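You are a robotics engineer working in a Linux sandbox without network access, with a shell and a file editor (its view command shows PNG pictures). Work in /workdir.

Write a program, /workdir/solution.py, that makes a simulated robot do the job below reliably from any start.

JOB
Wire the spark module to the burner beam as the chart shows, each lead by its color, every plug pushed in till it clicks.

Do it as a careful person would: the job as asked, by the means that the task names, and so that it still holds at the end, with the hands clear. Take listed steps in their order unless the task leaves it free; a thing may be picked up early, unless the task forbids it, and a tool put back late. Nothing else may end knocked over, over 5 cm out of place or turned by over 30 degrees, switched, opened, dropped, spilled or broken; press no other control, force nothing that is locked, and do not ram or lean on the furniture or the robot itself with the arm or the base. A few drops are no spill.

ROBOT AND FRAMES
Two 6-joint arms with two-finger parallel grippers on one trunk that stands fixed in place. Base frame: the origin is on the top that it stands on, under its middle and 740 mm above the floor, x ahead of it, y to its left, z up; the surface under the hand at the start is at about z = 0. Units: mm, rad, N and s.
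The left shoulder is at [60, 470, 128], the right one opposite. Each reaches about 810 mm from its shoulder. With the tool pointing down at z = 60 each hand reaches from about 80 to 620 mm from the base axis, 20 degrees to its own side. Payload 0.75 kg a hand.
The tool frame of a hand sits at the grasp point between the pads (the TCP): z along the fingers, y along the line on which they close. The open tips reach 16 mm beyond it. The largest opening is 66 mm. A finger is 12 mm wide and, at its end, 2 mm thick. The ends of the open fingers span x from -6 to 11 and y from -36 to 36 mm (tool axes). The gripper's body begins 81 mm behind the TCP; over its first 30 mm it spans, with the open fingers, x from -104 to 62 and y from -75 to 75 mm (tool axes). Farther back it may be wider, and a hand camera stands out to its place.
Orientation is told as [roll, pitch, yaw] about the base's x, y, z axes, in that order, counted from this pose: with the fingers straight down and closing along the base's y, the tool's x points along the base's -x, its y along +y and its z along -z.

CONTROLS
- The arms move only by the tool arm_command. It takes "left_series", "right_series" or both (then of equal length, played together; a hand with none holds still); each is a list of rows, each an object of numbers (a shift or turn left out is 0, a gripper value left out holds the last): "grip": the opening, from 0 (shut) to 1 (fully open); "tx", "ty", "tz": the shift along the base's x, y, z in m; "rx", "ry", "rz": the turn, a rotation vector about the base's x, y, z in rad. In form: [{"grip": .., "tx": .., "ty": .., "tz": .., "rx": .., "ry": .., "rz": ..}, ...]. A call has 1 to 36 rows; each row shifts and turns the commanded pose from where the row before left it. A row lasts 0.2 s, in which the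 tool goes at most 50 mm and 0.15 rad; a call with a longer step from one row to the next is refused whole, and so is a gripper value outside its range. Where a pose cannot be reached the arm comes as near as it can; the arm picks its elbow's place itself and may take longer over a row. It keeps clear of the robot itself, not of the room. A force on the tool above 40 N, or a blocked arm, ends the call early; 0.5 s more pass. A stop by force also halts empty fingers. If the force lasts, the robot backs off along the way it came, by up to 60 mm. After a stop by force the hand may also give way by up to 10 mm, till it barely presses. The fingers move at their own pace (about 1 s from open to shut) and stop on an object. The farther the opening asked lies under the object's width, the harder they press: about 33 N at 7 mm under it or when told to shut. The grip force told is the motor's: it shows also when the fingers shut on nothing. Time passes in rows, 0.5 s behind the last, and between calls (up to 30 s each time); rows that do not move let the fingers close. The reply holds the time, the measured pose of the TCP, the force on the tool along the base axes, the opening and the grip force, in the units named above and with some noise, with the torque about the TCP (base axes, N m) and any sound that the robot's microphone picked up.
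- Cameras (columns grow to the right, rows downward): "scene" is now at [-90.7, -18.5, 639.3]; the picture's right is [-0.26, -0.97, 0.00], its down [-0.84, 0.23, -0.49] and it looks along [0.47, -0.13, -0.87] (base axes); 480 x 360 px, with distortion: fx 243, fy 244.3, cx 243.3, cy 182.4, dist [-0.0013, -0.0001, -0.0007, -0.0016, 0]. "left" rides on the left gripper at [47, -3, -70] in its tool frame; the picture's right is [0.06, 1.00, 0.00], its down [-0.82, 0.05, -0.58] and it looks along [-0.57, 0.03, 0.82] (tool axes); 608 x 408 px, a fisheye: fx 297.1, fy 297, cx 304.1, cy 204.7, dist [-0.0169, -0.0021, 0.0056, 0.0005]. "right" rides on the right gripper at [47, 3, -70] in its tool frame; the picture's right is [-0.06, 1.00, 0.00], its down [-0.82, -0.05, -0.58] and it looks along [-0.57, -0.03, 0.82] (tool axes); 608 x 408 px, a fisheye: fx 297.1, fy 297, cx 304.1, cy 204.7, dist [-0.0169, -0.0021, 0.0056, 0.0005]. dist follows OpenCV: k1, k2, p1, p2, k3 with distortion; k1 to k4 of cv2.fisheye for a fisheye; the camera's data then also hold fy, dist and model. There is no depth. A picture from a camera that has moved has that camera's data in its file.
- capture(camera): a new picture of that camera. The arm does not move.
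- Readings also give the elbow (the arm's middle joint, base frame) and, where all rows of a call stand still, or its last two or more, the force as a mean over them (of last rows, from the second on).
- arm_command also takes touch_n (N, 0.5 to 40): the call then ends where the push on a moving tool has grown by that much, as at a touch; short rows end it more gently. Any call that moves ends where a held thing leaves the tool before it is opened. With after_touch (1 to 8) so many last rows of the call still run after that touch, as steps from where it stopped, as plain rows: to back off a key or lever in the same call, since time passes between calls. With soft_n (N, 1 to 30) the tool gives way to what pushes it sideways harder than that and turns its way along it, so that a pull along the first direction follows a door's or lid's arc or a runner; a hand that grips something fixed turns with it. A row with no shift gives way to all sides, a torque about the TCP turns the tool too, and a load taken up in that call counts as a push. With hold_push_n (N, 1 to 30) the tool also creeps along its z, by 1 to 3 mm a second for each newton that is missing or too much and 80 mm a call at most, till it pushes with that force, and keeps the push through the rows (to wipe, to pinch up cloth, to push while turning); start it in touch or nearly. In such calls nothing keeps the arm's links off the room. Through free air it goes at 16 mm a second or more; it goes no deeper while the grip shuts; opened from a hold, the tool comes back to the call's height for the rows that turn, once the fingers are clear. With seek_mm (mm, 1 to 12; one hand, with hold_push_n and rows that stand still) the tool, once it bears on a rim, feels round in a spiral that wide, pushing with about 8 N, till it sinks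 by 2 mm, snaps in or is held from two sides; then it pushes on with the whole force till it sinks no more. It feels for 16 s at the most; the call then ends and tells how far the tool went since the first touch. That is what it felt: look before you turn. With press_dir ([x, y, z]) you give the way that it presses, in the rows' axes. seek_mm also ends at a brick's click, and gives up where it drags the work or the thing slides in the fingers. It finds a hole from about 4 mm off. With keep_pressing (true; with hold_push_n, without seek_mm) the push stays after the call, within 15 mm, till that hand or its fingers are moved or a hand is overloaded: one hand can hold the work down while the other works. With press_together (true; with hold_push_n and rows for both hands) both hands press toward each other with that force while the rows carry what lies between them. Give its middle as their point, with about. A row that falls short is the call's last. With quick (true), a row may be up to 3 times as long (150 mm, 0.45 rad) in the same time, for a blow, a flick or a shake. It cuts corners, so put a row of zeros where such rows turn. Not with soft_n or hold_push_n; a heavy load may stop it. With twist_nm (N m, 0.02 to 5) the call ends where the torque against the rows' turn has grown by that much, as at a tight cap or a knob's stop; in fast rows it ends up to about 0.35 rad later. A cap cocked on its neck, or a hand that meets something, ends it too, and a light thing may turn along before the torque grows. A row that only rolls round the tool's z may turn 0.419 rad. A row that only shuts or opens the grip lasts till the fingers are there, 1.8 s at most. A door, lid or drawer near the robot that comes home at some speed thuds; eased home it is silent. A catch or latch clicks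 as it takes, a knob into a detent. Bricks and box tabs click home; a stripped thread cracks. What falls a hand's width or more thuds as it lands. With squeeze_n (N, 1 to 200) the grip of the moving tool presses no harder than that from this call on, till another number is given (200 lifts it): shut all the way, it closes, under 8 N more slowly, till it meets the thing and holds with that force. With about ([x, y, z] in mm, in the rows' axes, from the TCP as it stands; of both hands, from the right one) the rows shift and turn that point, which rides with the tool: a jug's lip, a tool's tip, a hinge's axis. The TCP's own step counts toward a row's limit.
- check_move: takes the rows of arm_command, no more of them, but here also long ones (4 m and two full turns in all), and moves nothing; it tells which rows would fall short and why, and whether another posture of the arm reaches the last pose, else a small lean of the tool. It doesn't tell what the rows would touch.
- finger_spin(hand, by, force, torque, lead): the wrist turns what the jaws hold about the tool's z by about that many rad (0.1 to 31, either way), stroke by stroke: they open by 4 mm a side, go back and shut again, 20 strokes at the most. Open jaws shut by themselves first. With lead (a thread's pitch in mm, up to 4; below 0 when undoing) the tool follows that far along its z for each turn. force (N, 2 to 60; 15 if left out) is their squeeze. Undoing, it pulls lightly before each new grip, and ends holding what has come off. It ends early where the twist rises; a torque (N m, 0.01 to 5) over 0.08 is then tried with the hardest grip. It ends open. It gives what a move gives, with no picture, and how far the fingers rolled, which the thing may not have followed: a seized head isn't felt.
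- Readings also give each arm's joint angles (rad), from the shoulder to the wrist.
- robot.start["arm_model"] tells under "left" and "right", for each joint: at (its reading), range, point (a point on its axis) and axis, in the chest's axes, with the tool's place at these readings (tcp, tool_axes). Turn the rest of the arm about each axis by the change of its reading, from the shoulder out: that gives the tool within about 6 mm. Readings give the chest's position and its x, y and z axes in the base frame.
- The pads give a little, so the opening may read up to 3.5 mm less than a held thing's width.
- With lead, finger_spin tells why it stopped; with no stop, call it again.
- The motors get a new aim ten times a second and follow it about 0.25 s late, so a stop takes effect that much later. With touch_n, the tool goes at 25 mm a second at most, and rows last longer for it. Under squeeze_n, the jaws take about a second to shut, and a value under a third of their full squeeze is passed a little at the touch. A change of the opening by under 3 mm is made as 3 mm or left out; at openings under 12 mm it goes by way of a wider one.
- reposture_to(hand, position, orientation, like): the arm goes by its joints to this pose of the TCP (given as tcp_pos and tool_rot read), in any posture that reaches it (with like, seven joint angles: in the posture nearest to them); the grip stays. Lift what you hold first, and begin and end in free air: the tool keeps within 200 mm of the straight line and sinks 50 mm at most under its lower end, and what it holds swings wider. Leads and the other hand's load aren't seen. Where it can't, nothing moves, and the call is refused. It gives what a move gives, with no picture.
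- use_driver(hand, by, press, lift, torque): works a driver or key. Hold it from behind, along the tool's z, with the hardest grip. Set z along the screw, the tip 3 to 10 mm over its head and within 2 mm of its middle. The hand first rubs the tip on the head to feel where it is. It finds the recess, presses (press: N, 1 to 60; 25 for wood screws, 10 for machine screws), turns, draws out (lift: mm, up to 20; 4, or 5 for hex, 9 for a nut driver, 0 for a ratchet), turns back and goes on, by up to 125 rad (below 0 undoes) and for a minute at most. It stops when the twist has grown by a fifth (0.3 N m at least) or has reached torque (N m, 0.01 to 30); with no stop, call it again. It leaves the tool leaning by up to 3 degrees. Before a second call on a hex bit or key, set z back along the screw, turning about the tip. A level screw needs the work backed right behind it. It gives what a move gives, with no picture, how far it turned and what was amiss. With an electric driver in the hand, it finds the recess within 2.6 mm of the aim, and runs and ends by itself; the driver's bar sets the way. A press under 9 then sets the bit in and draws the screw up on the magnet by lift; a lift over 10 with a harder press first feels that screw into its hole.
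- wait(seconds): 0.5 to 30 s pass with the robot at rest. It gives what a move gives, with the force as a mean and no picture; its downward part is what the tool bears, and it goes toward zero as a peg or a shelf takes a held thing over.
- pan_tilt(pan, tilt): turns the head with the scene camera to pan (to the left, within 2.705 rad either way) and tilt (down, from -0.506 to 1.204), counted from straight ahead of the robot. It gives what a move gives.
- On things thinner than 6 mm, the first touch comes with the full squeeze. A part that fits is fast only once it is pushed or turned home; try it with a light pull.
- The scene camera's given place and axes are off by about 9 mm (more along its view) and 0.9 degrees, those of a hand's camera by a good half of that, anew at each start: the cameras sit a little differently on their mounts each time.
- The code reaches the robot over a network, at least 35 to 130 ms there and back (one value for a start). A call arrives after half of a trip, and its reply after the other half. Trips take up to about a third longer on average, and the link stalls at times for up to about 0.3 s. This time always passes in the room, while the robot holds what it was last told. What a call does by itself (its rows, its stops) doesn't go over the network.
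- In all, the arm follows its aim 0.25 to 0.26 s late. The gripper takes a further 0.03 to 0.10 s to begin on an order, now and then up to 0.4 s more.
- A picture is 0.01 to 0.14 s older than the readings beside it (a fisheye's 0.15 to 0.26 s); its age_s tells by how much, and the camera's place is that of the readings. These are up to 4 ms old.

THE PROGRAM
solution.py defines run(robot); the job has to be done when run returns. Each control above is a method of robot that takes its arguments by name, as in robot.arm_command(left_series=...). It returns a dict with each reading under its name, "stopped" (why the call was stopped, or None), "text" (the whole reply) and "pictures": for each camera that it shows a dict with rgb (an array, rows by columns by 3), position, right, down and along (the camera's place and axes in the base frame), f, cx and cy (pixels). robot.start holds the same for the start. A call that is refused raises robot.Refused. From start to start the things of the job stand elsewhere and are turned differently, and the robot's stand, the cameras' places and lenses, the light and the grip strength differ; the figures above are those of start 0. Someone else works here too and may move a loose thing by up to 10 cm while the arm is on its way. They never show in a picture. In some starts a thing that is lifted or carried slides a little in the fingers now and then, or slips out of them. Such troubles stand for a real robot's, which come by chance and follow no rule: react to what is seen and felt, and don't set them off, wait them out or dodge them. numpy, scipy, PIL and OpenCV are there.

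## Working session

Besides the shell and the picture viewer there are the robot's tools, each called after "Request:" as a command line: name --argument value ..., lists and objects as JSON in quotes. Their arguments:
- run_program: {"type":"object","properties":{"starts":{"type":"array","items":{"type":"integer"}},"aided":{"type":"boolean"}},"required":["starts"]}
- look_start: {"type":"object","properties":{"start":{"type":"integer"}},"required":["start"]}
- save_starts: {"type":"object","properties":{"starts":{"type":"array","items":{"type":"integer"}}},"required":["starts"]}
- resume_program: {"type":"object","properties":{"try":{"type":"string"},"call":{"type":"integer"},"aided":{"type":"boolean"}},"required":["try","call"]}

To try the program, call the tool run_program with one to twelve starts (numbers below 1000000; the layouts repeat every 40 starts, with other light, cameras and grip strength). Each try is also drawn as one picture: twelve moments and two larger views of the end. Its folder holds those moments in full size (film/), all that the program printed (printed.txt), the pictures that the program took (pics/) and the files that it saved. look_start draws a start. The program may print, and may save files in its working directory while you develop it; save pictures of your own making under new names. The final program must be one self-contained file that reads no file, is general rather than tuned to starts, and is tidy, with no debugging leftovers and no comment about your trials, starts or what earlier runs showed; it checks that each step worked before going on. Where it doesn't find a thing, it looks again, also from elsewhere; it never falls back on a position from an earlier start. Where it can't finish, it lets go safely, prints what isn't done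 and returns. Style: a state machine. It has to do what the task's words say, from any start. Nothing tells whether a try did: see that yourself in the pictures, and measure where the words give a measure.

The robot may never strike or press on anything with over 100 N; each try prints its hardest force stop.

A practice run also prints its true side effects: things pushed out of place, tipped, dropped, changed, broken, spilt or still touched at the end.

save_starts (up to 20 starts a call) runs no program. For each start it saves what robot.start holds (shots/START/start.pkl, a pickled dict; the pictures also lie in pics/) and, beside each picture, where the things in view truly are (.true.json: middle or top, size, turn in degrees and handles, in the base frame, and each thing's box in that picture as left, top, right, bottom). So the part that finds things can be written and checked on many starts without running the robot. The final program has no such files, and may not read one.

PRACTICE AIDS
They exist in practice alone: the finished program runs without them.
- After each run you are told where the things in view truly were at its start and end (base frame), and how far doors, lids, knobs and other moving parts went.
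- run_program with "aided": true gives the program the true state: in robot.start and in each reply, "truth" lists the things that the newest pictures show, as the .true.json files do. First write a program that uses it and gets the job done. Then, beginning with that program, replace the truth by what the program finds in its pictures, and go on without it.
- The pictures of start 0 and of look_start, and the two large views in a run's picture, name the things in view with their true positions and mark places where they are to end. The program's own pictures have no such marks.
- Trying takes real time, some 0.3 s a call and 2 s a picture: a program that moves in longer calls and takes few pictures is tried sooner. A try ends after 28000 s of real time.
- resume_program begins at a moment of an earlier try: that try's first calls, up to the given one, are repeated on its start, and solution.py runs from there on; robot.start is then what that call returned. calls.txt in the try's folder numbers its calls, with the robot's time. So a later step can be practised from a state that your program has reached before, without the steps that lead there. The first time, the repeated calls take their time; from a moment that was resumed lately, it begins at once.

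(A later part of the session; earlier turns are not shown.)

```bash
cd /workdir; cat src/p5_job.py | sed -n 1,400p
```

```text
# ---------------------------------------------------------------- the job

State = Enum('State', 'FIND_BEAM CALIBRATE READ_CHART CHOOSE LOCATE SURVEY SHIFT PLAN UNCOVER REACH GRASP '
                      'LAY_DOWN ALIGN PUSH RELEASE CHECK RESEAT INSPECT RECOVER FINISH')
Grip = namedtuple('Grip', 'arm pitch flipped')
End = namedtuple('End', 'plug socket other side')
Errand = namedtuple('Errand', 'grip plug target socket')
Pinch = namedtuple('Pinch', 'grip spot step')
Haul = namedtuple('Haul', 'pinch path target')

GRIP_ALONG, GRIP_DEPTH = 2.5, BARREL_RADIUS - 0.7
HELD_WIDTHS, PINCHED_WIDTHS = (9.0, 14.0), (0.8, 4.5)
HANGING_HEIGHT = 252.0
STANCES = [(pitch, False) for pitch in (0, 0.3, 0.4, 0.5, 0.6, 0.7)] + [(0, True), (0.3, True)]
SEARCH_SPOTS = [np.array([x, y, 0.0]) for x in (-70, -200, -320) for y in (-440, -220, 0, 220, 440)]
ERRANDS_PER_LEAD, MOST_SETBACKS = 40, 80

# Where the pin is aimed at each attempt, and the forces that are tried in turn while it sticks.
PROBES = np.array([0 * UP, 0 * UP, 1.3 * UP, -1.3 * UP, 1.3 * LEFT, -1.3 * LEFT, 2.5 * UP, -2.5 * UP])
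PUSH_FORCES, HOMING_FORCE = (11.0, 17.0, 23.0, 0.0, 23.0), 10.0

# How deep a pin is once it has found its hole and once it meets the catch; how far a plug then stands out.
ENTRY_DEPTH, CATCH_DEPTH = 4.5, 7.0
CATCH_GAP, HOME_GAP = 4.5, 1.4


def grip_pose(grip, along=GRIP_ALONG):
    return grasp_pose(grip.pitch, along, GRIP_DEPTH, grip.flipped)


def pinch_pose(grip):
    return grasp_pose(grip.pitch, 0, CABLE_RADIUS + 1.2, grip.flipped)


def cheapest(options, what):
    """The choice out of (cost, choice) pairs that costs least."""
    cost, choice = min(options, key=lambda option: option[0], default=(np.inf, None))
    if cost == np.inf:
        raise Trouble(f'there is no {what}')
    return choice


def raised(pose, height):
    return shifted(pose, height * UP)


def levelled(pose, most=0.0):
    """The pose with its rise held to the most that is given."""
    rise = np.arcsin(pose[2, 0])
    return pose @ frame(axes=turn(LEFT * (rise - np.clip(rise, -most, most))))


class Job:
    """The state machine: each state is a method that does its step, checks it and names the next state."""

    def __init__(self, robot):
        self.robot = robot
        self.arms = [Arm(robot, side) for side in SIDES]
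        self.grips = [Grip(arm, pitch, flipped) for arm in self.arms for pitch, flipped in STANCES]
        self.arm = None
        self.chart = {}
        self.seated, self.clicked, self.unchecked, self.inspected = set(), set(), [], False
        self.sightings = {colour: [] for colour in COLOURS}
        self.under, self.missed = {}, []
        self.attempts = Counter()
        self.colour = self.errand = self.haul = self.plug = None
        self.held = self.first_hold = self.reference = None
        self.probe = self.tries = self.setbacks = 0

    def run(self):
        state = State.FIND_BEAM
        while state:
            self.attempts[state] += 1
            try:
                state = getattr(self, state.name.lower())()
            except (Trouble, ValueError, self.robot.Refused) as trouble:
                print(f'{state.name}: {trouble}')
                state = State.RECOVER

    # ------------------------------------------------------------ shared steps

    def park(self, arm):
        arm.fly(arm.station(310, 390, 230))

    def use(self, arm):
        """Make this the working arm; the other one gets out of its way."""
        if self.arm not in (None, arm):
            self.park(self.arm)
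        self.arm = arm

    def look_from(self, poses):
        """A view from the easiest of the hand poses, the earlier ones and the working arm preferred."""
        options = [(arm.effort([pose]) + 0.15 * rank + 0.35 * (arm is not self.arm), arm, pose)
                   for rank, pose in enumerate(poses) for arm in self.arms]
        cost, arm, pose = min(options, key=lambda option: option[0])
        if cost == np.inf:
            return None
        self.use(arm)
        arm.fly(pose, opening=FULL_OPENING)
        return arm.look(self.seated)

    def overlook(self, spot, height=180.0):
        """A view from above that shows the table round the spot between the fingers."""
        def pose(pitch, roll):
            back = (height + 70) * np.tan(pitch + 0.3) - 47 * np.cos(pitch) - 70 * np.sin(pitch)
            axes = hand_axes(pitch=pitch, roll=roll)
            return frame([min(spot[0] - back, -65), spot[1] - height * np.sin(roll), height * np.cos(roll)], axes)

        return self.look_from([pose(pitch, roll) for pitch in (0, -0.3) for roll in (0, 0.3, -0.3)])

    def open_sockets(self, colour):
        return [socket for socket in self.chart[colour] if socket not in self.seated]

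    def sockets_from_left(self):
        return sorted(self.chart[self.colour], key=lambda socket: -socket.place[1])

    def holding(self):
        return self.held is not None and HELD_WIDTHS[0] < self.arm.opening < HELD_WIDTHS[1]

    def pinching(self):
        return PINCHED_WIDTHS[0] < self.arm.opening < PINCHED_WIDTHS[1]

    def efforts(self, plug, grips, stretch=EASY_STRETCH):
        """For each grip that can hold a plug in this pose, how awkward that is."""
        costs = {}
        for grip in grips:
            pose = plug @ grip_pose(grip)
            cost = grip.arm.effort([pose, shifted(pose, [-25, 0, 50])], self.seated, stretch)
            if cost < np.inf:
                costs[grip] = cost ** 2 + abs(grip.pitch - 0.5) + 0.5 * grip.flipped
        return costs

    # ------------------------------------------------------------ getting to know the place

    def find_beam(self):
        """Find the module roughly with the head's camera, turning the head if it is not in view."""
        place = None if self.attempts[State.RECOVER] else find_button(View(self.robot.start['pictures']['scene']))
        for pan, tilt in ((0.0, 1.0), (0.4, 0.9), (-0.4, 0.9), (0.0, 0.6)):
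            if place is None:
                for arm in self.arms:
                    self.park(arm)
                self.robot.pan_tilt(pan=pan, tilt=tilt)
                place = find_button(View(self.robot.capture(camera='scene')['pictures']['scene']))
        if place is None:
            print('The spark module is nowhere to be seen.')
            return State.FINISH
        for arm in self.arms:
            arm.locator = Locator(arm.chain, place - BUTTON)
            self.park(arm)
        return State.CALIBRATE

    def calibrate(self):
        """Each hand learns how its camera sits and where the sockets are, and takes note of the plugs."""
        seen = {colour: [] for colour in COLOURS}
        for arm in self.arms:
            self.use(arm)
            self.find_mount(arm)
            good = 0
            for x, y, z, pitch in ((-170, 130, 190, 0.3), (-120, 200, 115, 0.45), (-130, 110, 115, 0.2),
                                   (-260, 130, 180, 0.0), (-220, 300, 180, 0.0), (-130, 300, 180, 0.0)):
                pose = frame([x, y * arm.sign, z], hand_axes(pitch=pitch))
                if arm.effort([pose]) < np.inf:
                    arm.fly(pose, opening=FULL_OPENING)
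                    view = arm.look()
                    good += len(view.marks) >= 5
                    for colour in COLOURS if good and z > 150 else ():
                        seen[colour] = pooled(seen[colour], find_plugs(view, colour))
            if not good:
                raise Trouble(f'the {arm.side} camera does not make out the sockets')
        self.sightings = {colour: [pose for quality, pose in seen[colour][:2] if quality > 0.65] for colour in COLOURS}
        return State.READ_CHART

    def find_mount(self, arm):
        fits = []
        for x, out in ((230, 250), (230, 150), (280, 450)):
            arm.fly(arm.station(x, out, 120, -0.1), opening=FULL_OPENING)
            views, widths = [], []
            for opening in (FULL_OPENING, 28.0):
                arm.grip(opening)
                views.append(arm.picture())
                widths.append(arm.opening)
            fits.append(fit_mount(arm.side, views, widths))
            if fits[-1][1] > 0.75:
                break
        arm.locator.mount = max(fits, key=lambda fit: fit[1])[0]

    def read_chart(self):
        for x, z, pitch in ((-210, 165, 0.5), (-240, 185, 0.5), (-190, 210, 0.55), (-270, 160, 0.6), (-230, 230, 0.4)):
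            view = self.look_from([frame([x, y, z], hand_axes(np.arctan2(-y, CHART_MIDDLE[0] - x), pitch))
                                   for y in (0, 50, -50)])
            self.chart = view and read_chart(view) or {}
            if self.chart:
                return State.CHOOSE
        raise Trouble('the chart cannot be read')

    # ------------------------------------------------------------ choosing what to move

    def choose(self):
        """Leads that lie on top come first; of these, those in the middle whose loops will cover least."""
        def rank(colour):
            places = np.array([socket.place for socket in self.chart[colour]])
            span = np.ptp(places[:, 1])
            bend = places.mean(0) - (U_LENGTH + 30 - 0.4 * span) * AHEAD
            room = min((np.linalg.norm(self.middle(loose) - bend) for loose in waiting
                        if loose != colour and len(self.sightings[loose]) == 2), default=np.inf)
            aside = abs(np.mean([plug[1, 3] for plug in self.sightings[colour]] or [500]))
            return (self.attempts[colour] // 8, self.buried(colour), colour != self.colour,
                    aside - span + 5 * max(120 - room, 0))

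        self.setbacks = 0
        if self.unchecked:
            return State.CHECK
        waiting = [colour for colour in self.chart
                   if self.open_sockets(colour) and self.attempts[colour] < ERRANDS_PER_LEAD]
        if not waiting:
            return State.INSPECT
        colour = min(waiting, key=rank)
        if colour != self.colour:
            self.colour, self.tries = colour, 0
        self.attempts[self.colour] += 1
        return State.LOCATE

    def middle(self, colour):
        return np.mean([carry(plug, -U_LENGTH * AHEAD) for plug in self.sightings[colour]], 0)

    def buried(self, colour):
        """Whether a lead has to wait for a loose one on top of it; of two interwoven leads, neither waits."""
        return any(self.open_sockets(other) and colour not in self.under.get(other, ())
                   for other in self.under.get(colour, ()))

    def locate(self):
        """Find the lead's loose plugs: first where they were last seen, then all over the table."""
        wanted = len(self.open_sockets(self.colour))
        hints = self.sightings[self.colour]
        places = [plug[:3, 3] for plug in hints]
        middle = np.mean(places or [socket.place for socket in self.chart[self.colour]], 0)
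        spots = [middle] + places * (len(places) > 1)
        spots += sorted(SEARCH_SPOTS, key=lambda spot: np.linalg.norm(spot - middle))
        found = []
        for count, view in enumerate(filter(None, map(self.overlook, spots))):
            found = pooled(found, [(quality + 0.2 * any(distance(pose, hint) < 8 for hint in hints), pose)
                                   for quality, pose in find_plugs(view, self.colour)])
            if sum(quality > 0.75 for quality, _ in found) >= (wanted if count < 4 else 1):
                break
        self.sightings[self.colour] = [pose for _, pose in found[:wanted]]
        if not found:
            self.attempts[self.colour] += 5
            self.unchecked += self.open_sockets(self.colour)
            self.seated.update(self.unchecked)
            raise Trouble(f'no loose {self.colour} plug is to be seen')
        return State.SURVEY if wanted == 2 else State.PLAN

    def survey(self):
        """See what lies across a loose lead: plugged in from under another one, it would link with that."""
        colour, sightings = self.colour, self.sightings[self.colour]
        view = self.overlook(np.mean([carry(plug, -90 * AHEAD) for plug in sightings], 0), 220.0)
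        if view is None:
            return State.PLAN
        plugs = [self.spot_plug(view, plug, otherwise=plug) for plug in sightings]
        courses = [trace_cable(view, colour, plug) for plug in plugs]
        over = {other for plug, course in zip(plugs, courses) for other in lying_across(view, colour, plug, course)}
        self.under[colour] = () if colour in self.under else over
        if self.buried(colour):
            return State.CHOOSE
        shifts_allowed = 5 if over else 0 if all(map(self.direct, self.ends())) else 1
        if self.attempts[colour, State.SHIFT] >= shifts_allowed:
            return State.PLAN
        self.attempts[colour, State.SHIFT] += 1
        pinches = [pinch for course in courses for pinch in self.pinches(view, course, MIDDLE_STEP, 20, HANGING_HEIGHT)]
        self.haul = cheapest(self.hauls(pinches, plugs), f'way to shift the {colour} lead')
        return State.SHIFT

    def ends(self):
        """The lead's loose ends with their sockets, so paired and ordered that its cable does not cross itself."""
        plugs = [levelled(plug) for plug in self.sightings[self.colour]]
        sockets = self.sockets_from_left()
        if len(plugs) == 1:
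            socket = min(self.open_sockets(self.colour), key=lambda socket: distance(plugs[0], home(socket)))
            other = sockets[socket == sockets[0]]
            return [End(plugs[0], socket, home(other), np.sign(socket.place[1] - other.place[1]))]
        forward = plugs[0][:3, 0] + plugs[1][:3, 0] + 0.5 * AHEAD
        left, right = sorted(plugs, key=lambda plug: -np.cross(forward, plug[:3, 3])[2])
        ends = [End(left, sockets[0], right, 1), End(right, sockets[1], left, -1)]
        return sorted(ends, key=lambda end: end.side * (end.other[1, 3] - end.socket.place[1]))

    def plan(self):
        """Plug the next end in if one arm can take it there; otherwise lay it where the other arm can."""
        ends = self.ends()
        end = ends[self.tries // 4 % len(ends)]
        self.tries += 1
        taking = self.efforts(end.plug, self.grips)
        self.plug = end.plug
        if not taking:
            return State.UNCOVER
        self.errand = cheapest(self.direct(end) or self.relays(end, taking), 'spot to hand the plug over')
        return State.REACH

    def direct(self, end):
        """Errands that take a plug straight to its socket."""
        putting = self.ways_in(end.socket)
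        return [(cost + putting[grip][0], Errand(grip, end.plug, putting[grip][1], end.socket))
                for grip, cost in self.efforts(end.plug, putting).items()]

    def ways_in(self, socket):
        """For each grip that can push a plug into the socket, the effort and the plug's pose, rolled to suit."""
        ways, grips = {}, [grip for grip in self.grips if grip.pitch and not grip.flipped]
        for roll in (0, 0.25, -0.25):
            target = home(socket) @ frame(axes=turn(AHEAD * roll))
            for grip, cost in self.efforts(target, grips, FULL_STRETCH).items():
                if cost + abs(roll) < ways.get(grip, (np.inf,))[0]:
                    ways[grip] = (cost + abs(roll), target)
        return ways

    def putters(self, socket):
        ways = self.ways_in(socket)
        return sorted(ways, key=lambda grip: ways[grip][0])[:3]

    def onward(self, spot, putters):
        """How awkward it will be to take a plug up from the spot, however its cable turns it."""
        return max(min(self.efforts(spot @ frame(axes=turn(UP * swing)), putters).values(), default=np.inf)
                   for swing in (-0.45, 0.45))

    def spots(self, start, yaws, sides):
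        """Spots in the middle of the table for plugs that lie so far to the sides, each with its cost."""
        middle = self.arm.station(0, 0, 0)[1, 3]
        view = self.overlook(np.array([-190, middle + np.clip(start[1, 3] - middle, -40, 40), 0]), 200.0)
        if view is None:
            return []
        taken = view.colours.foreign(self.colour) | ~view.colours.table | (view.open == 0)

        def crowding(plug):
            return (8 * share_of(view, taken, plug, (-30, 25), (-20, 20), [2])
                    + 4 * share_of(view, taken, plug, (-60, 45), (-45, 45), [2]))

        spots = [lying((x, middle + y), yaw)
                 for x in range(-290, -60, 20) for y in range(-200, 201, 20) for yaw in yaws]
        return [(sum(crowding(spot @ frame(side * LEFT)) for side in sides)
                 + distance(spot, start) / 300 + 0.3 * abs(yaw_of(spot)), spot) for spot in spots]

    def relays(self, end, taking):
        """Errands that lay a plug on a free spot from where it can be plugged in."""
        def bending(spot):
            away = spot[:3, 3] - carry(end.other, -150 * AHEAD)
            return (0.4 * abs(wrap(yaw_of(spot) - np.arctan2(away[1], away[0])))
                    + max(70 - end.side * (spot[1, 3] - end.other[1, 3]), 0) / 70)

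        spots = [(cost + bending(spot), spot) for cost, spot in self.spots(end.plug, (0, 0.6, -0.6, 1.3, -1.3), [0])
                 if distance(spot, end.plug) > 40 and distance(spot, end.other) < LEAD_REACH]
        putters, takers = self.putters(end.socket), sorted(taking, key=taking.get)[:3]
        options = []
        for cost, spot in sorted(spots, key=lambda option: option[0]):
            cost += self.onward(spot, putters) if len(options) < 60 else np.inf
            if cost < np.inf:
                options += [(cost + taking[grip] + effort, Errand(grip, end.plug, spot, None))
                            for grip, effort in self.efforts(spot, takers).items()]
        return options

    def pinches(self, view, course, liked, leeway, lift):
        """Ways to take a cable near the liked step of its course, clear of other leads, and lift it."""
        grips = [Grip(arm, pitch, flipped) for arm in self.arms for pitch in (0.2, 0.55) for flipped in (False, True)]
        options = []
        for step, spot in enumerate(course):
            if step and step - liked in range(-leeway, leeway + 1, 2):
                crowding = cables_beside(view, self.colour, spot, (10, 17, 25))
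                misses = sum(distance(spot, other) < 20 for other in self.missed)
                cost = abs(step - liked) / 10 + 3 * misses + 10 * crowding
                for grip in grips:
                    pose = spot @ pinch_pose(grip)
                    effort = grip.arm.effort([pose, raised(pose, lift)], self.seated) ** 2
                    options.append((cost + effort + grip.pitch / 2, Pinch(grip, spot, step)))
        return [option for option in options if option[0] < np.inf]

    def hauls(self, pinches, plugs):
        """Ways to carry a lead, hanging from its middle, to a free spot and lay it out there."""
        best = cheapest(pinches, f'hold on the {self.colour} cable')
        front = np.mean([plug[:3, 3] for plug in plugs], 0)
        lead = lying(front, np.arctan2(*(front - best.spot[:3, 3])[1::-1]))
        height = HANGING_HEIGHT + 5 * abs(best.step - MIDDLE_STEP)
        sides = U_WIDTH / 2, -U_WIDTH / 2
        putters = [self.putters(socket) for socket in self.sockets_from_left()]
        options = []
        for cost, spot in sorted(self.spots(lead, (0, 0.4, -0.4), sides), key=lambda option: option[0]):
            hauls = []
            for pinching, pinch in pinches if spot[0, 3] < -100 and len(options) < 80 else ():
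                if pinch.spot is best.spot:
                    pose = pinch.spot @ pinch_pose(pinch.grip)
                    axes = (spot @ inv(lead) @ pose)[:3, :3]
                    path = [raised(pose, height)] + [frame(carry(spot, [x, 0, z]), axes) for x, z in
                                                     ((25, height + 7), (25, U_LENGTH + 30), (-U_LENGTH, 20))]
                    hauls.append((pinching + pinch.grip.arm.effort(path, self.seated) ** 2, Haul(pinch, path, spot)))
            hauls = [haul for haul in hauls if haul[0] < np.inf]
            if hauls:
                cost += sum(min(self.onward(spot @ frame(side * LEFT), grips), 3)
                            for side, grips in zip(sides, putters))
                options += [(cost + effort, haul) for effort, haul in hauls]
        return options

    # ------------------------------------------------------------ picking up and laying down
```

```bash
cd /workdir; cat src/p5_job.py | sed -n 400,760p
```

```text
    # ------------------------------------------------------------ picking up and laying down

    def take_cable(self, pinch):
        """Close the fingers on the cable, and make sure that they hold it and no other."""
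        arm = pinch.grip.arm
        self.use(arm)
        arm.fly(raised(pinch.spot @ pinch_pose(pinch.grip), 45), opening=26.0)
        view = arm.look(self.seated)
        spot = refit_cable(view, self.colour, pinch.spot)
        if spot is None:
            raise Trouble(f'the {self.colour} cable is no longer where it was')
        aside = min((0, 3.5, -3.5), key=lambda aside: cables_beside(view, self.colour, spot, (11, 16), aside))
        for height in (4, 2, 0.5, -1):
            arm.move(spot @ frame([0, aside, height]) @ pinch_pose(pinch.grip), pace=12, opening=18.0)
            if height < 4 and arm.bears_down():
                break
        arm.shut()
        if not self.pinching() or not pinched_alone(arm.look(self.seated), self.colour):
            self.missed.append(pinch.spot)
            raise Trouble(f'the fingers have not closed on the {self.colour} cable alone')
        return arm.pose

    def shift(self):
        """Lift a whole lead out from under the others and lay it where both its plugs are easy to take."""
        self.take_cable(self.haul.pinch)
        self.arm.move(self.haul.path[0], pace=12)
        if not self.pinching():
            raise Trouble(f'the {self.colour} lead has slipped out of the fingers')
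        self.sightings[self.colour] = [self.haul.target @ frame(side * U_WIDTH / 2 * LEFT) for side in (1, -1)]
        self.arm.move(*self.haul.path[1:], pace=15)
        self.let_go()
        return State.CHOOSE

    def uncover(self):
        """Draw a plug out by its own cable from under or beside whatever keeps the fingers off it."""
        self.let_go()
        view = self.overlook(carry(self.plug, -40 * AHEAD), 130.0)
        plug = view and self.spot_plug(view, self.plug)
        if plug is None:
            raise Trouble(f'the {self.colour} plug is not to be made out')
        taken = view.colours.foreign(self.colour) | ~view.colours.table | (view.open == 0)
        pinches = self.pinches(view, trace_cable(view, self.colour, plug), (2, 2, 8, 14)[self.tries % 4], 12, 45)
        pinch = cheapest(pinches, f'hold on the {self.colour} cable')
        pose = pinch.spot @ pinch_pose(pinch.grip)
        shifts = [-length * heading(yaw_of(plug) + aside)
                  for length in (50, 75, 100) for aside in np.linspace(-1.2, 1.2, 7)]
        shift = cheapest([(pinch.grip.arm.effort([shifted(pose, shift)], self.seated) + np.linalg.norm(shift) / 300
                           + 10 * share_of(view, taken, shifted(plug, shift), (-25, 25), (-22, 22), [-4])
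                           + self.hindrance(plug, shift), shift)
                          for shift in shifts], f'room for the {self.colour} plug')
        pose = self.take_cable(pinch)
        self.sightings[self.colour] = self.sightings_besides(plug) + [shifted(plug, shift)]
        drawn = shifted(pose, 6 * UP - 35 * plug[:3, 0])
        self.arm.move(drawn, raised(shifted(pose, 0.8 * shift), 25), raised(shifted(pose, shift), 4), pace=12)
        self.let_go()
        return State.CHOOSE

    def hindrance(self, plug, shift):
        """A cost for shifting a plug toward its lead's other end if that is loose, or far from it if it is seated."""
        aways = [other[:3, 3] - plug[:3, 3] for other in self.sightings_besides(plug)]
        return (sum(shift @ away / (2 * away @ away + 1) for away in aways)
                + sum(max(distance(shifted(plug, shift), home(socket)) - LEAD_REACH, 0) / 10
                      for socket in self.chart[self.colour] if socket in self.seated))

    def spot_plug(self, view, expected, otherwise=None):
        """The plug that this view shows at or near the expected pose."""
        near = [(distance(pose, expected) - 15 * quality, pose) for quality, pose in find_plugs(view, self.colour)
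                if distance(pose, expected) < 25 and abs(wrap(yaw_of(pose) - yaw_of(expected))) < 0.5]
        plug = cheapest(near, 'plug') if near else refit_plug(view, self.colour, expected, LYING_DOUBT, (9, 9))
        return otherwise if plug is None else plug

    def sightings_besides(self, plug):
        return sorted(self.sightings[self.colour], key=lambda other: distance(other, plug))[1:]

    def reach(self):
        """Look at the plug from close above and bring the open fingers down round it."""
        grip = self.errand.grip
        self.use(grip.arm)
        self.arm.fly(raised(self.errand.plug @ grip_pose(grip), 55), opening=44.0)
        view = self.arm.look(self.seated)
        self.plug = self.spot_plug(view, self.errand.plug)
        if self.plug is None:
            raise Trouble(f'the {self.colour} plug is no longer where it was')
        places = self.finger_places(view)
        if places and self.descend(*places[(self.tries - 1) // 2 % len(places)], LYING_DOUBT):
            return State.GRASP
        return State.UNCOVER

    def finger_places(self, view):
        """Where along the barrel nothing lies over or beside it, the freest first, each with an opening."""
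        plug = levelled(self.plug, 0.25)
        clutter = view.colours.any & ~plug_patch(view, self.plug, 1.5)
        places = []
        for along in (GRIP_ALONG, -1.5, -5.5):
            pads = along - 6, along + 8
            over = share_of(view, view.colours.foreign(self.colour), plug, pads, (-4, 4), [5])
            for opening in (27.0, 21.0):
                beside = max(share_of(view, clutter, plug, pads, (7 * side, (opening / 2 + 4) * side), [-4, 2])
                             for side in (1, -1))
                if over < 0.15 and beside < 0.04 + 0.06 * self.tries:
                    places.append((2 * beside + (27 - opening) / 150 + (GRIP_ALONG - along) / 80, along, opening))
        return [place[1:] for place in sorted(places)]

    def descend(self, along, opening, doubt):
        """Lower the fingers round the plug, looking again at each step; tells whether they have got there."""
        arm, grasp = self.arm, grip_pose(self.errand.grip, along)
        if arm.collides(levelled(self.plug, 0.25) @ grasp, self.seated - {self.errand.socket}):
            return False
        for height, blocked in ((17, 9), (0, 8), (6, 8), (0, 4.5), (6, 8), (0, 0)):
            arm.move(raised(levelled(self.plug, 0.25) @ grasp, height), pace=12, opening=opening)
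            plug = refit_plug(arm.look(self.seated), self.colour, self.plug, doubt, (6, 6))
            if plug is None and height == 6:
                raise Trouble(f'the fingers have pushed the {self.colour} plug aside')
            self.plug = self.plug if plug is None else plug
            miss = difference(grasp, inv(levelled(self.plug, 0.25)) @ arm.pose)[0]
            if not height and -4 < miss[0] < 2 and abs(miss[1]) < opening / 2 - 7.5 and miss[2] < 2.5:
                return True
            if miss[2] - height > blocked:
                break
        return False

    def grasp(self):
        """Shut the fingers; their opening tells whether they hold the plug's barrel and nothing else."""
        arm, reseating = self.arm, self.errand.socket in self.seated
        between = inv(arm.pose) @ self.plug
        forward = unit(between[:3, 0] * [1, 0, 1])
        across = LEFT * np.sign(between[1, 1])
        self.held = frame(between[:3, 3] * [1, 0, 1], np.c_[forward, across, np.cross(forward, across)])
        self.first_hold = self.reference = self.held
        self.probe, self.inspected = 0, False
        arm.shut()
        if not self.holding():
            self.held = None
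            if reseating or self.tries % 2:
                raise Trouble(f'the fingers have not closed on the {self.colour} plug alone')
            return State.UNCOVER
        self.tries = 0
        if reseating:
            self.seated.remove(self.errand.socket)
            return State.PUSH
        self.sightings[self.colour] = self.sightings_besides(self.plug)
        return State.ALIGN if self.errand.socket else State.LAY_DOWN

    def check_hold(self):
        """Look where the plug sits in the fingers by now."""
        arm = self.arm
        if not self.holding():
            raise Trouble(f'the {self.colour} plug has slipped out of the fingers')
        view = arm.look(self.seated, self.held)
        plug = refit_held(view, self.colour, arm.pose @ self.reference)
        if plug is not None:
            self.held = inv(arm.pose) @ plug
        elif self.probe > 2:
            raise Trouble(f'the {self.colour} plug is not to be made out in the fingers')
        shift, rotation = difference(self.reference, self.held)
        if np.linalg.norm(shift) > 1.5 or np.linalg.norm(rotation) > 0.08:
            self.reference = self.held
        return view

    def set_down(self, spot):
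        arm = self.arm
        pose = spot @ inv(self.held)
        self.sightings[self.colour].append(spot)
        arm.fly(raised(pose, 45))
        arm.move(raised(pose, 1.5), pace=12)
        arm.grip(24.0)
        self.held = None
        arm.move(raised(pose, 50), pace=15)

    def lay_down(self):
        self.set_down(self.errand.target)
        return State.CHOOSE

    # ------------------------------------------------------------ plugging in

    def pin_offset(self):
        """Where the pin's tip is, counted from the mouth of its socket."""
        return carry(self.arm.pose @ self.held, PIN_TIP) - self.errand.socket.place

    def pin_at(self, depth):
        """The hand's pose that puts the pin's tip so deep into the socket, or before it if negative."""
        return shifted(self.errand.target, (depth - PIN_LENGTH) * AHEAD + PROBES[self.probe]) @ inv(self.held)

    def align(self):
        """Bring the pin up to its hole; the last stretch always runs forward, so that friction acts alike."""
        arm = self.arm
        if not self.probe:
            arm.fly(raised(self.pin_at(-40), 6))
            self.check_hold()
        guided = self.probe
        for depth in ((-14, -4) * 4)[bool(self.probe):]:
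            shift, rotation = difference(self.first_hold, self.held)
            if np.linalg.norm(shift) > 7 or np.linalg.norm(rotation) > 0.25:
                raise Trouble(f'the {self.colour} plug has shifted too far in the fingers')
            run_up = [self.pin_at(depth - 7)] * int(self.pin_offset()[0] > depth - 4)
            arm.move(*run_up, self.pin_at(depth), pace=8)
            guided = self.check_hold().marks or guided
            if guided and depth > -5 and np.linalg.norm((self.pin_offset() - PROBES[self.probe])[1:]) < 1.6:
                return State.PUSH
        raise Trouble(f'the {self.colour} plug does not line up with its socket')

    def push(self):
        """Push in short steps till the plug clicks and goes no deeper; push hard only with the pin in its hole."""
        arm, socket = self.arm, self.errand.socket
        forces, depth, eye = list(PUSH_FORCES), max(self.pin_offset()[0], -1), (arm.pose @ arm.locator.mount)[:3, 3]
        for step in range(20):
            try:
                arm.move(self.pin_at(depth + 2) if forces[0] else arm.pose, pace=3, push=forces[0])
            except Trouble:
                if socket in self.clicked or (self.pin_offset()[0] > ENTRY_DEPTH and not arm.clicked):
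                    return State.RELEASE
                if not arm.clicked:
                    raise
            before, depth = depth, self.pin_offset()[0]
            if arm.clicked:
                self.clicked.add(socket)
                forces = [HOMING_FORCE]
            elif socket in self.clicked and depth < before + 1:
                return State.RELEASE
            elif step and socket not in self.clicked and depth < before + (0.7 if depth < CATCH_DEPTH else 1.5):
                if depth < CATCH_DEPTH or len(forces) < len(PUSH_FORCES):
                    self.check_hold()
                    depth = self.pin_offset()[0]
                forces.pop(0)
                if depth < ENTRY_DEPTH or not forces:
                    break
        if socket in self.clicked:
            return State.RELEASE
        if depth > CATCH_DEPTH + 0.5:
            raise Trouble(f'the {self.colour} plug does not click')
        return self.draw_back(depth, eye)

    def draw_back(self, depth, eye):
        """Back off for the next attempt; a pin that has met the rim tells how far it is from the camera."""
        arm = self.arm
        if depth < ENTRY_DEPTH:
            sight = unit(carry(arm.pose @ self.held, PIN_TIP) - eye)
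            shift = -0.6 * np.clip(depth - 0.5, -3, 3) * sight / sight[0]
            self.held = self.reference = shifted(self.held, arm.pose[:3, :3].T @ shift)
        arm.move(shifted(arm.pose, -(max(depth, 0) + 9) * AHEAD), pace=6)
        self.probe += 1
        if self.probe == len(PROBES):
            raise Trouble(f'the {self.colour} plug does not go in')
        self.check_hold()
        return State.ALIGN

    def release(self):
        arm, socket = self.arm, self.errand.socket
        arm.move(arm.pose)
        arm.grip(23.0)
        self.held = None
        self.seated.add(socket)
        self.unchecked.append(socket)
        arm.move(shifted(arm.pose, [-4, 0, 22]), shifted(arm.pose, [-15, 0, 45]), pace=12)
        return State.CHECK

    def check(self):
        """Look whether a plug is home; one that stands out of its socket is to be pushed again."""
        socket = self.unchecked.pop()
        colour = next(colour for colour, sockets in self.chart.items() if socket in sockets)
        gap = self.protrusion(socket, colour)
        if gap < HOME_GAP * (0.3 if socket not in self.clicked else 1 if self.attempts[socket] < 2 else 2):
            return State.CHOOSE
        if gap > 2 * HOME_GAP:
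            self.clicked.discard(socket)
        self.colour = colour
        self.attempts[socket] += 1
        if gap == np.inf or self.attempts[socket] > 6:
            self.seated.remove(socket)
            self.attempts[colour] += ERRANDS_PER_LEAD * (gap < np.inf)
            raise Trouble(f'the {colour} plug is not home in {socket.part} socket {socket.label}')
        self.errand = cheapest([(cost, Errand(grip, shifted(target, -gap * AHEAD), target, socket))
                                for grip, (cost, target) in self.ways_in(socket).items()], 'way to the socket')
        return State.RESEAT

    def protrusion(self, socket, colour):
        """How far a socket's plug stands out from home; infinite if the hole is empty."""
        for height, pitches in ((50, (0.4, 0.6)), (80, (0.25, 0.5))):
            view = self.look_from([raised(home(socket) @ grasp_pose(pitch, -20, GRIP_DEPTH), height)
                                   for pitch in pitches])
            plug = view and refit_plug(view, colour, home(socket), SEATED_DOUBT, (12, 1.5))
            if view and match(view, HOLES[socket], 2.5)[0] > 0.8:
                return np.inf
            if plug is not None:
                return home(socket)[0, 3] - plug[0, 3]
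        return 0.0 if socket in self.clicked else CATCH_GAP

    def reseat(self):
        """Take hold of a plug again that stands out of its socket."""
        self.use(self.errand.grip.arm)
        self.plug, self.inspected = self.errand.plug, False
        self.arm.fly(raised(self.plug @ grip_pose(self.errand.grip), 45), opening=23.0)
        if not self.descend(GRIP_ALONG, 23.0, SEATED_DOUBT):
            raise Trouble(f'the fingers do not get down round the {self.colour} plug')
        return State.GRASP

    # ------------------------------------------------------------ ending and setbacks

    def inspect(self):
        """Look once more at every plug, since later work may have pulled on it."""
        if self.inspected:
            return State.FINISH
        self.inspected = True
        self.unchecked = sorted(self.seated, key=lambda socket: self.arm.sign * socket.place[1])
        return State.CHOOSE

    def recover(self):
        """Lay down what the hand holds, open it and rise; then take the job up again."""
        if self.attempts[State.RECOVER] > (MOST_SETBACKS if self.chart else 3):
            return State.FINISH
        self.setbacks += 1
        if self.setbacks > 3:
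            self.held = None
        self.let_go()
        return State.CHOOSE if self.chart else State.FIND_BEAM

    def let_go(self):
        """Put a held plug or cable down on the table, open the fingers and rise."""
        arm = self.arm
        if arm is None:
            return
        if self.held is not None:
            plug = arm.pose @ self.held
            spot = lying((min(plug[0, 3], -130 if self.setbacks < 2 else -50), plug[1, 3]), yaw_of(plug))
            if self.holding():
                arm.move(shifted(arm.pose, -max(plug[0, 3] + 50, 0) * AHEAD), pace=8)
                self.set_down(spot)
                return
            self.sightings[self.colour].append(spot)
            self.held = None
        if self.pinching() and arm.pose[2, 3] > 45 and self.setbacks < 3:
            arm.move(frame([min(arm.pose[0, 3], -150), arm.pose[1, 3], 30], arm.pose[:3, :3]), pace=12)
        arm.grip(max(arm.opening, 24.0))
        arm.move(raised(arm.pose, max(80 - arm.pose[2, 3], 0)), pace=15)

    def finish(self):
        """Take the hands clear and tell what is done and what is not."""
        if self.attempts[State.FINISH] < 4:
            self.let_go()
            for arm in self.arms:
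                self.park(arm)
        undone = [f'{colour} to {socket.part} socket {socket.label}'
                  for colour in self.chart for socket in self.open_sockets(colour)]
        if not self.chart:
            print('Not done: no lead is wired, as the chart has not been read.')
        elif undone:
            print('Not done: ' + ', '.join(undone) + '.')
        else:
            print('All leads are plugged in as the chart shows.')


def run(robot):
    Job(robot).run()
```

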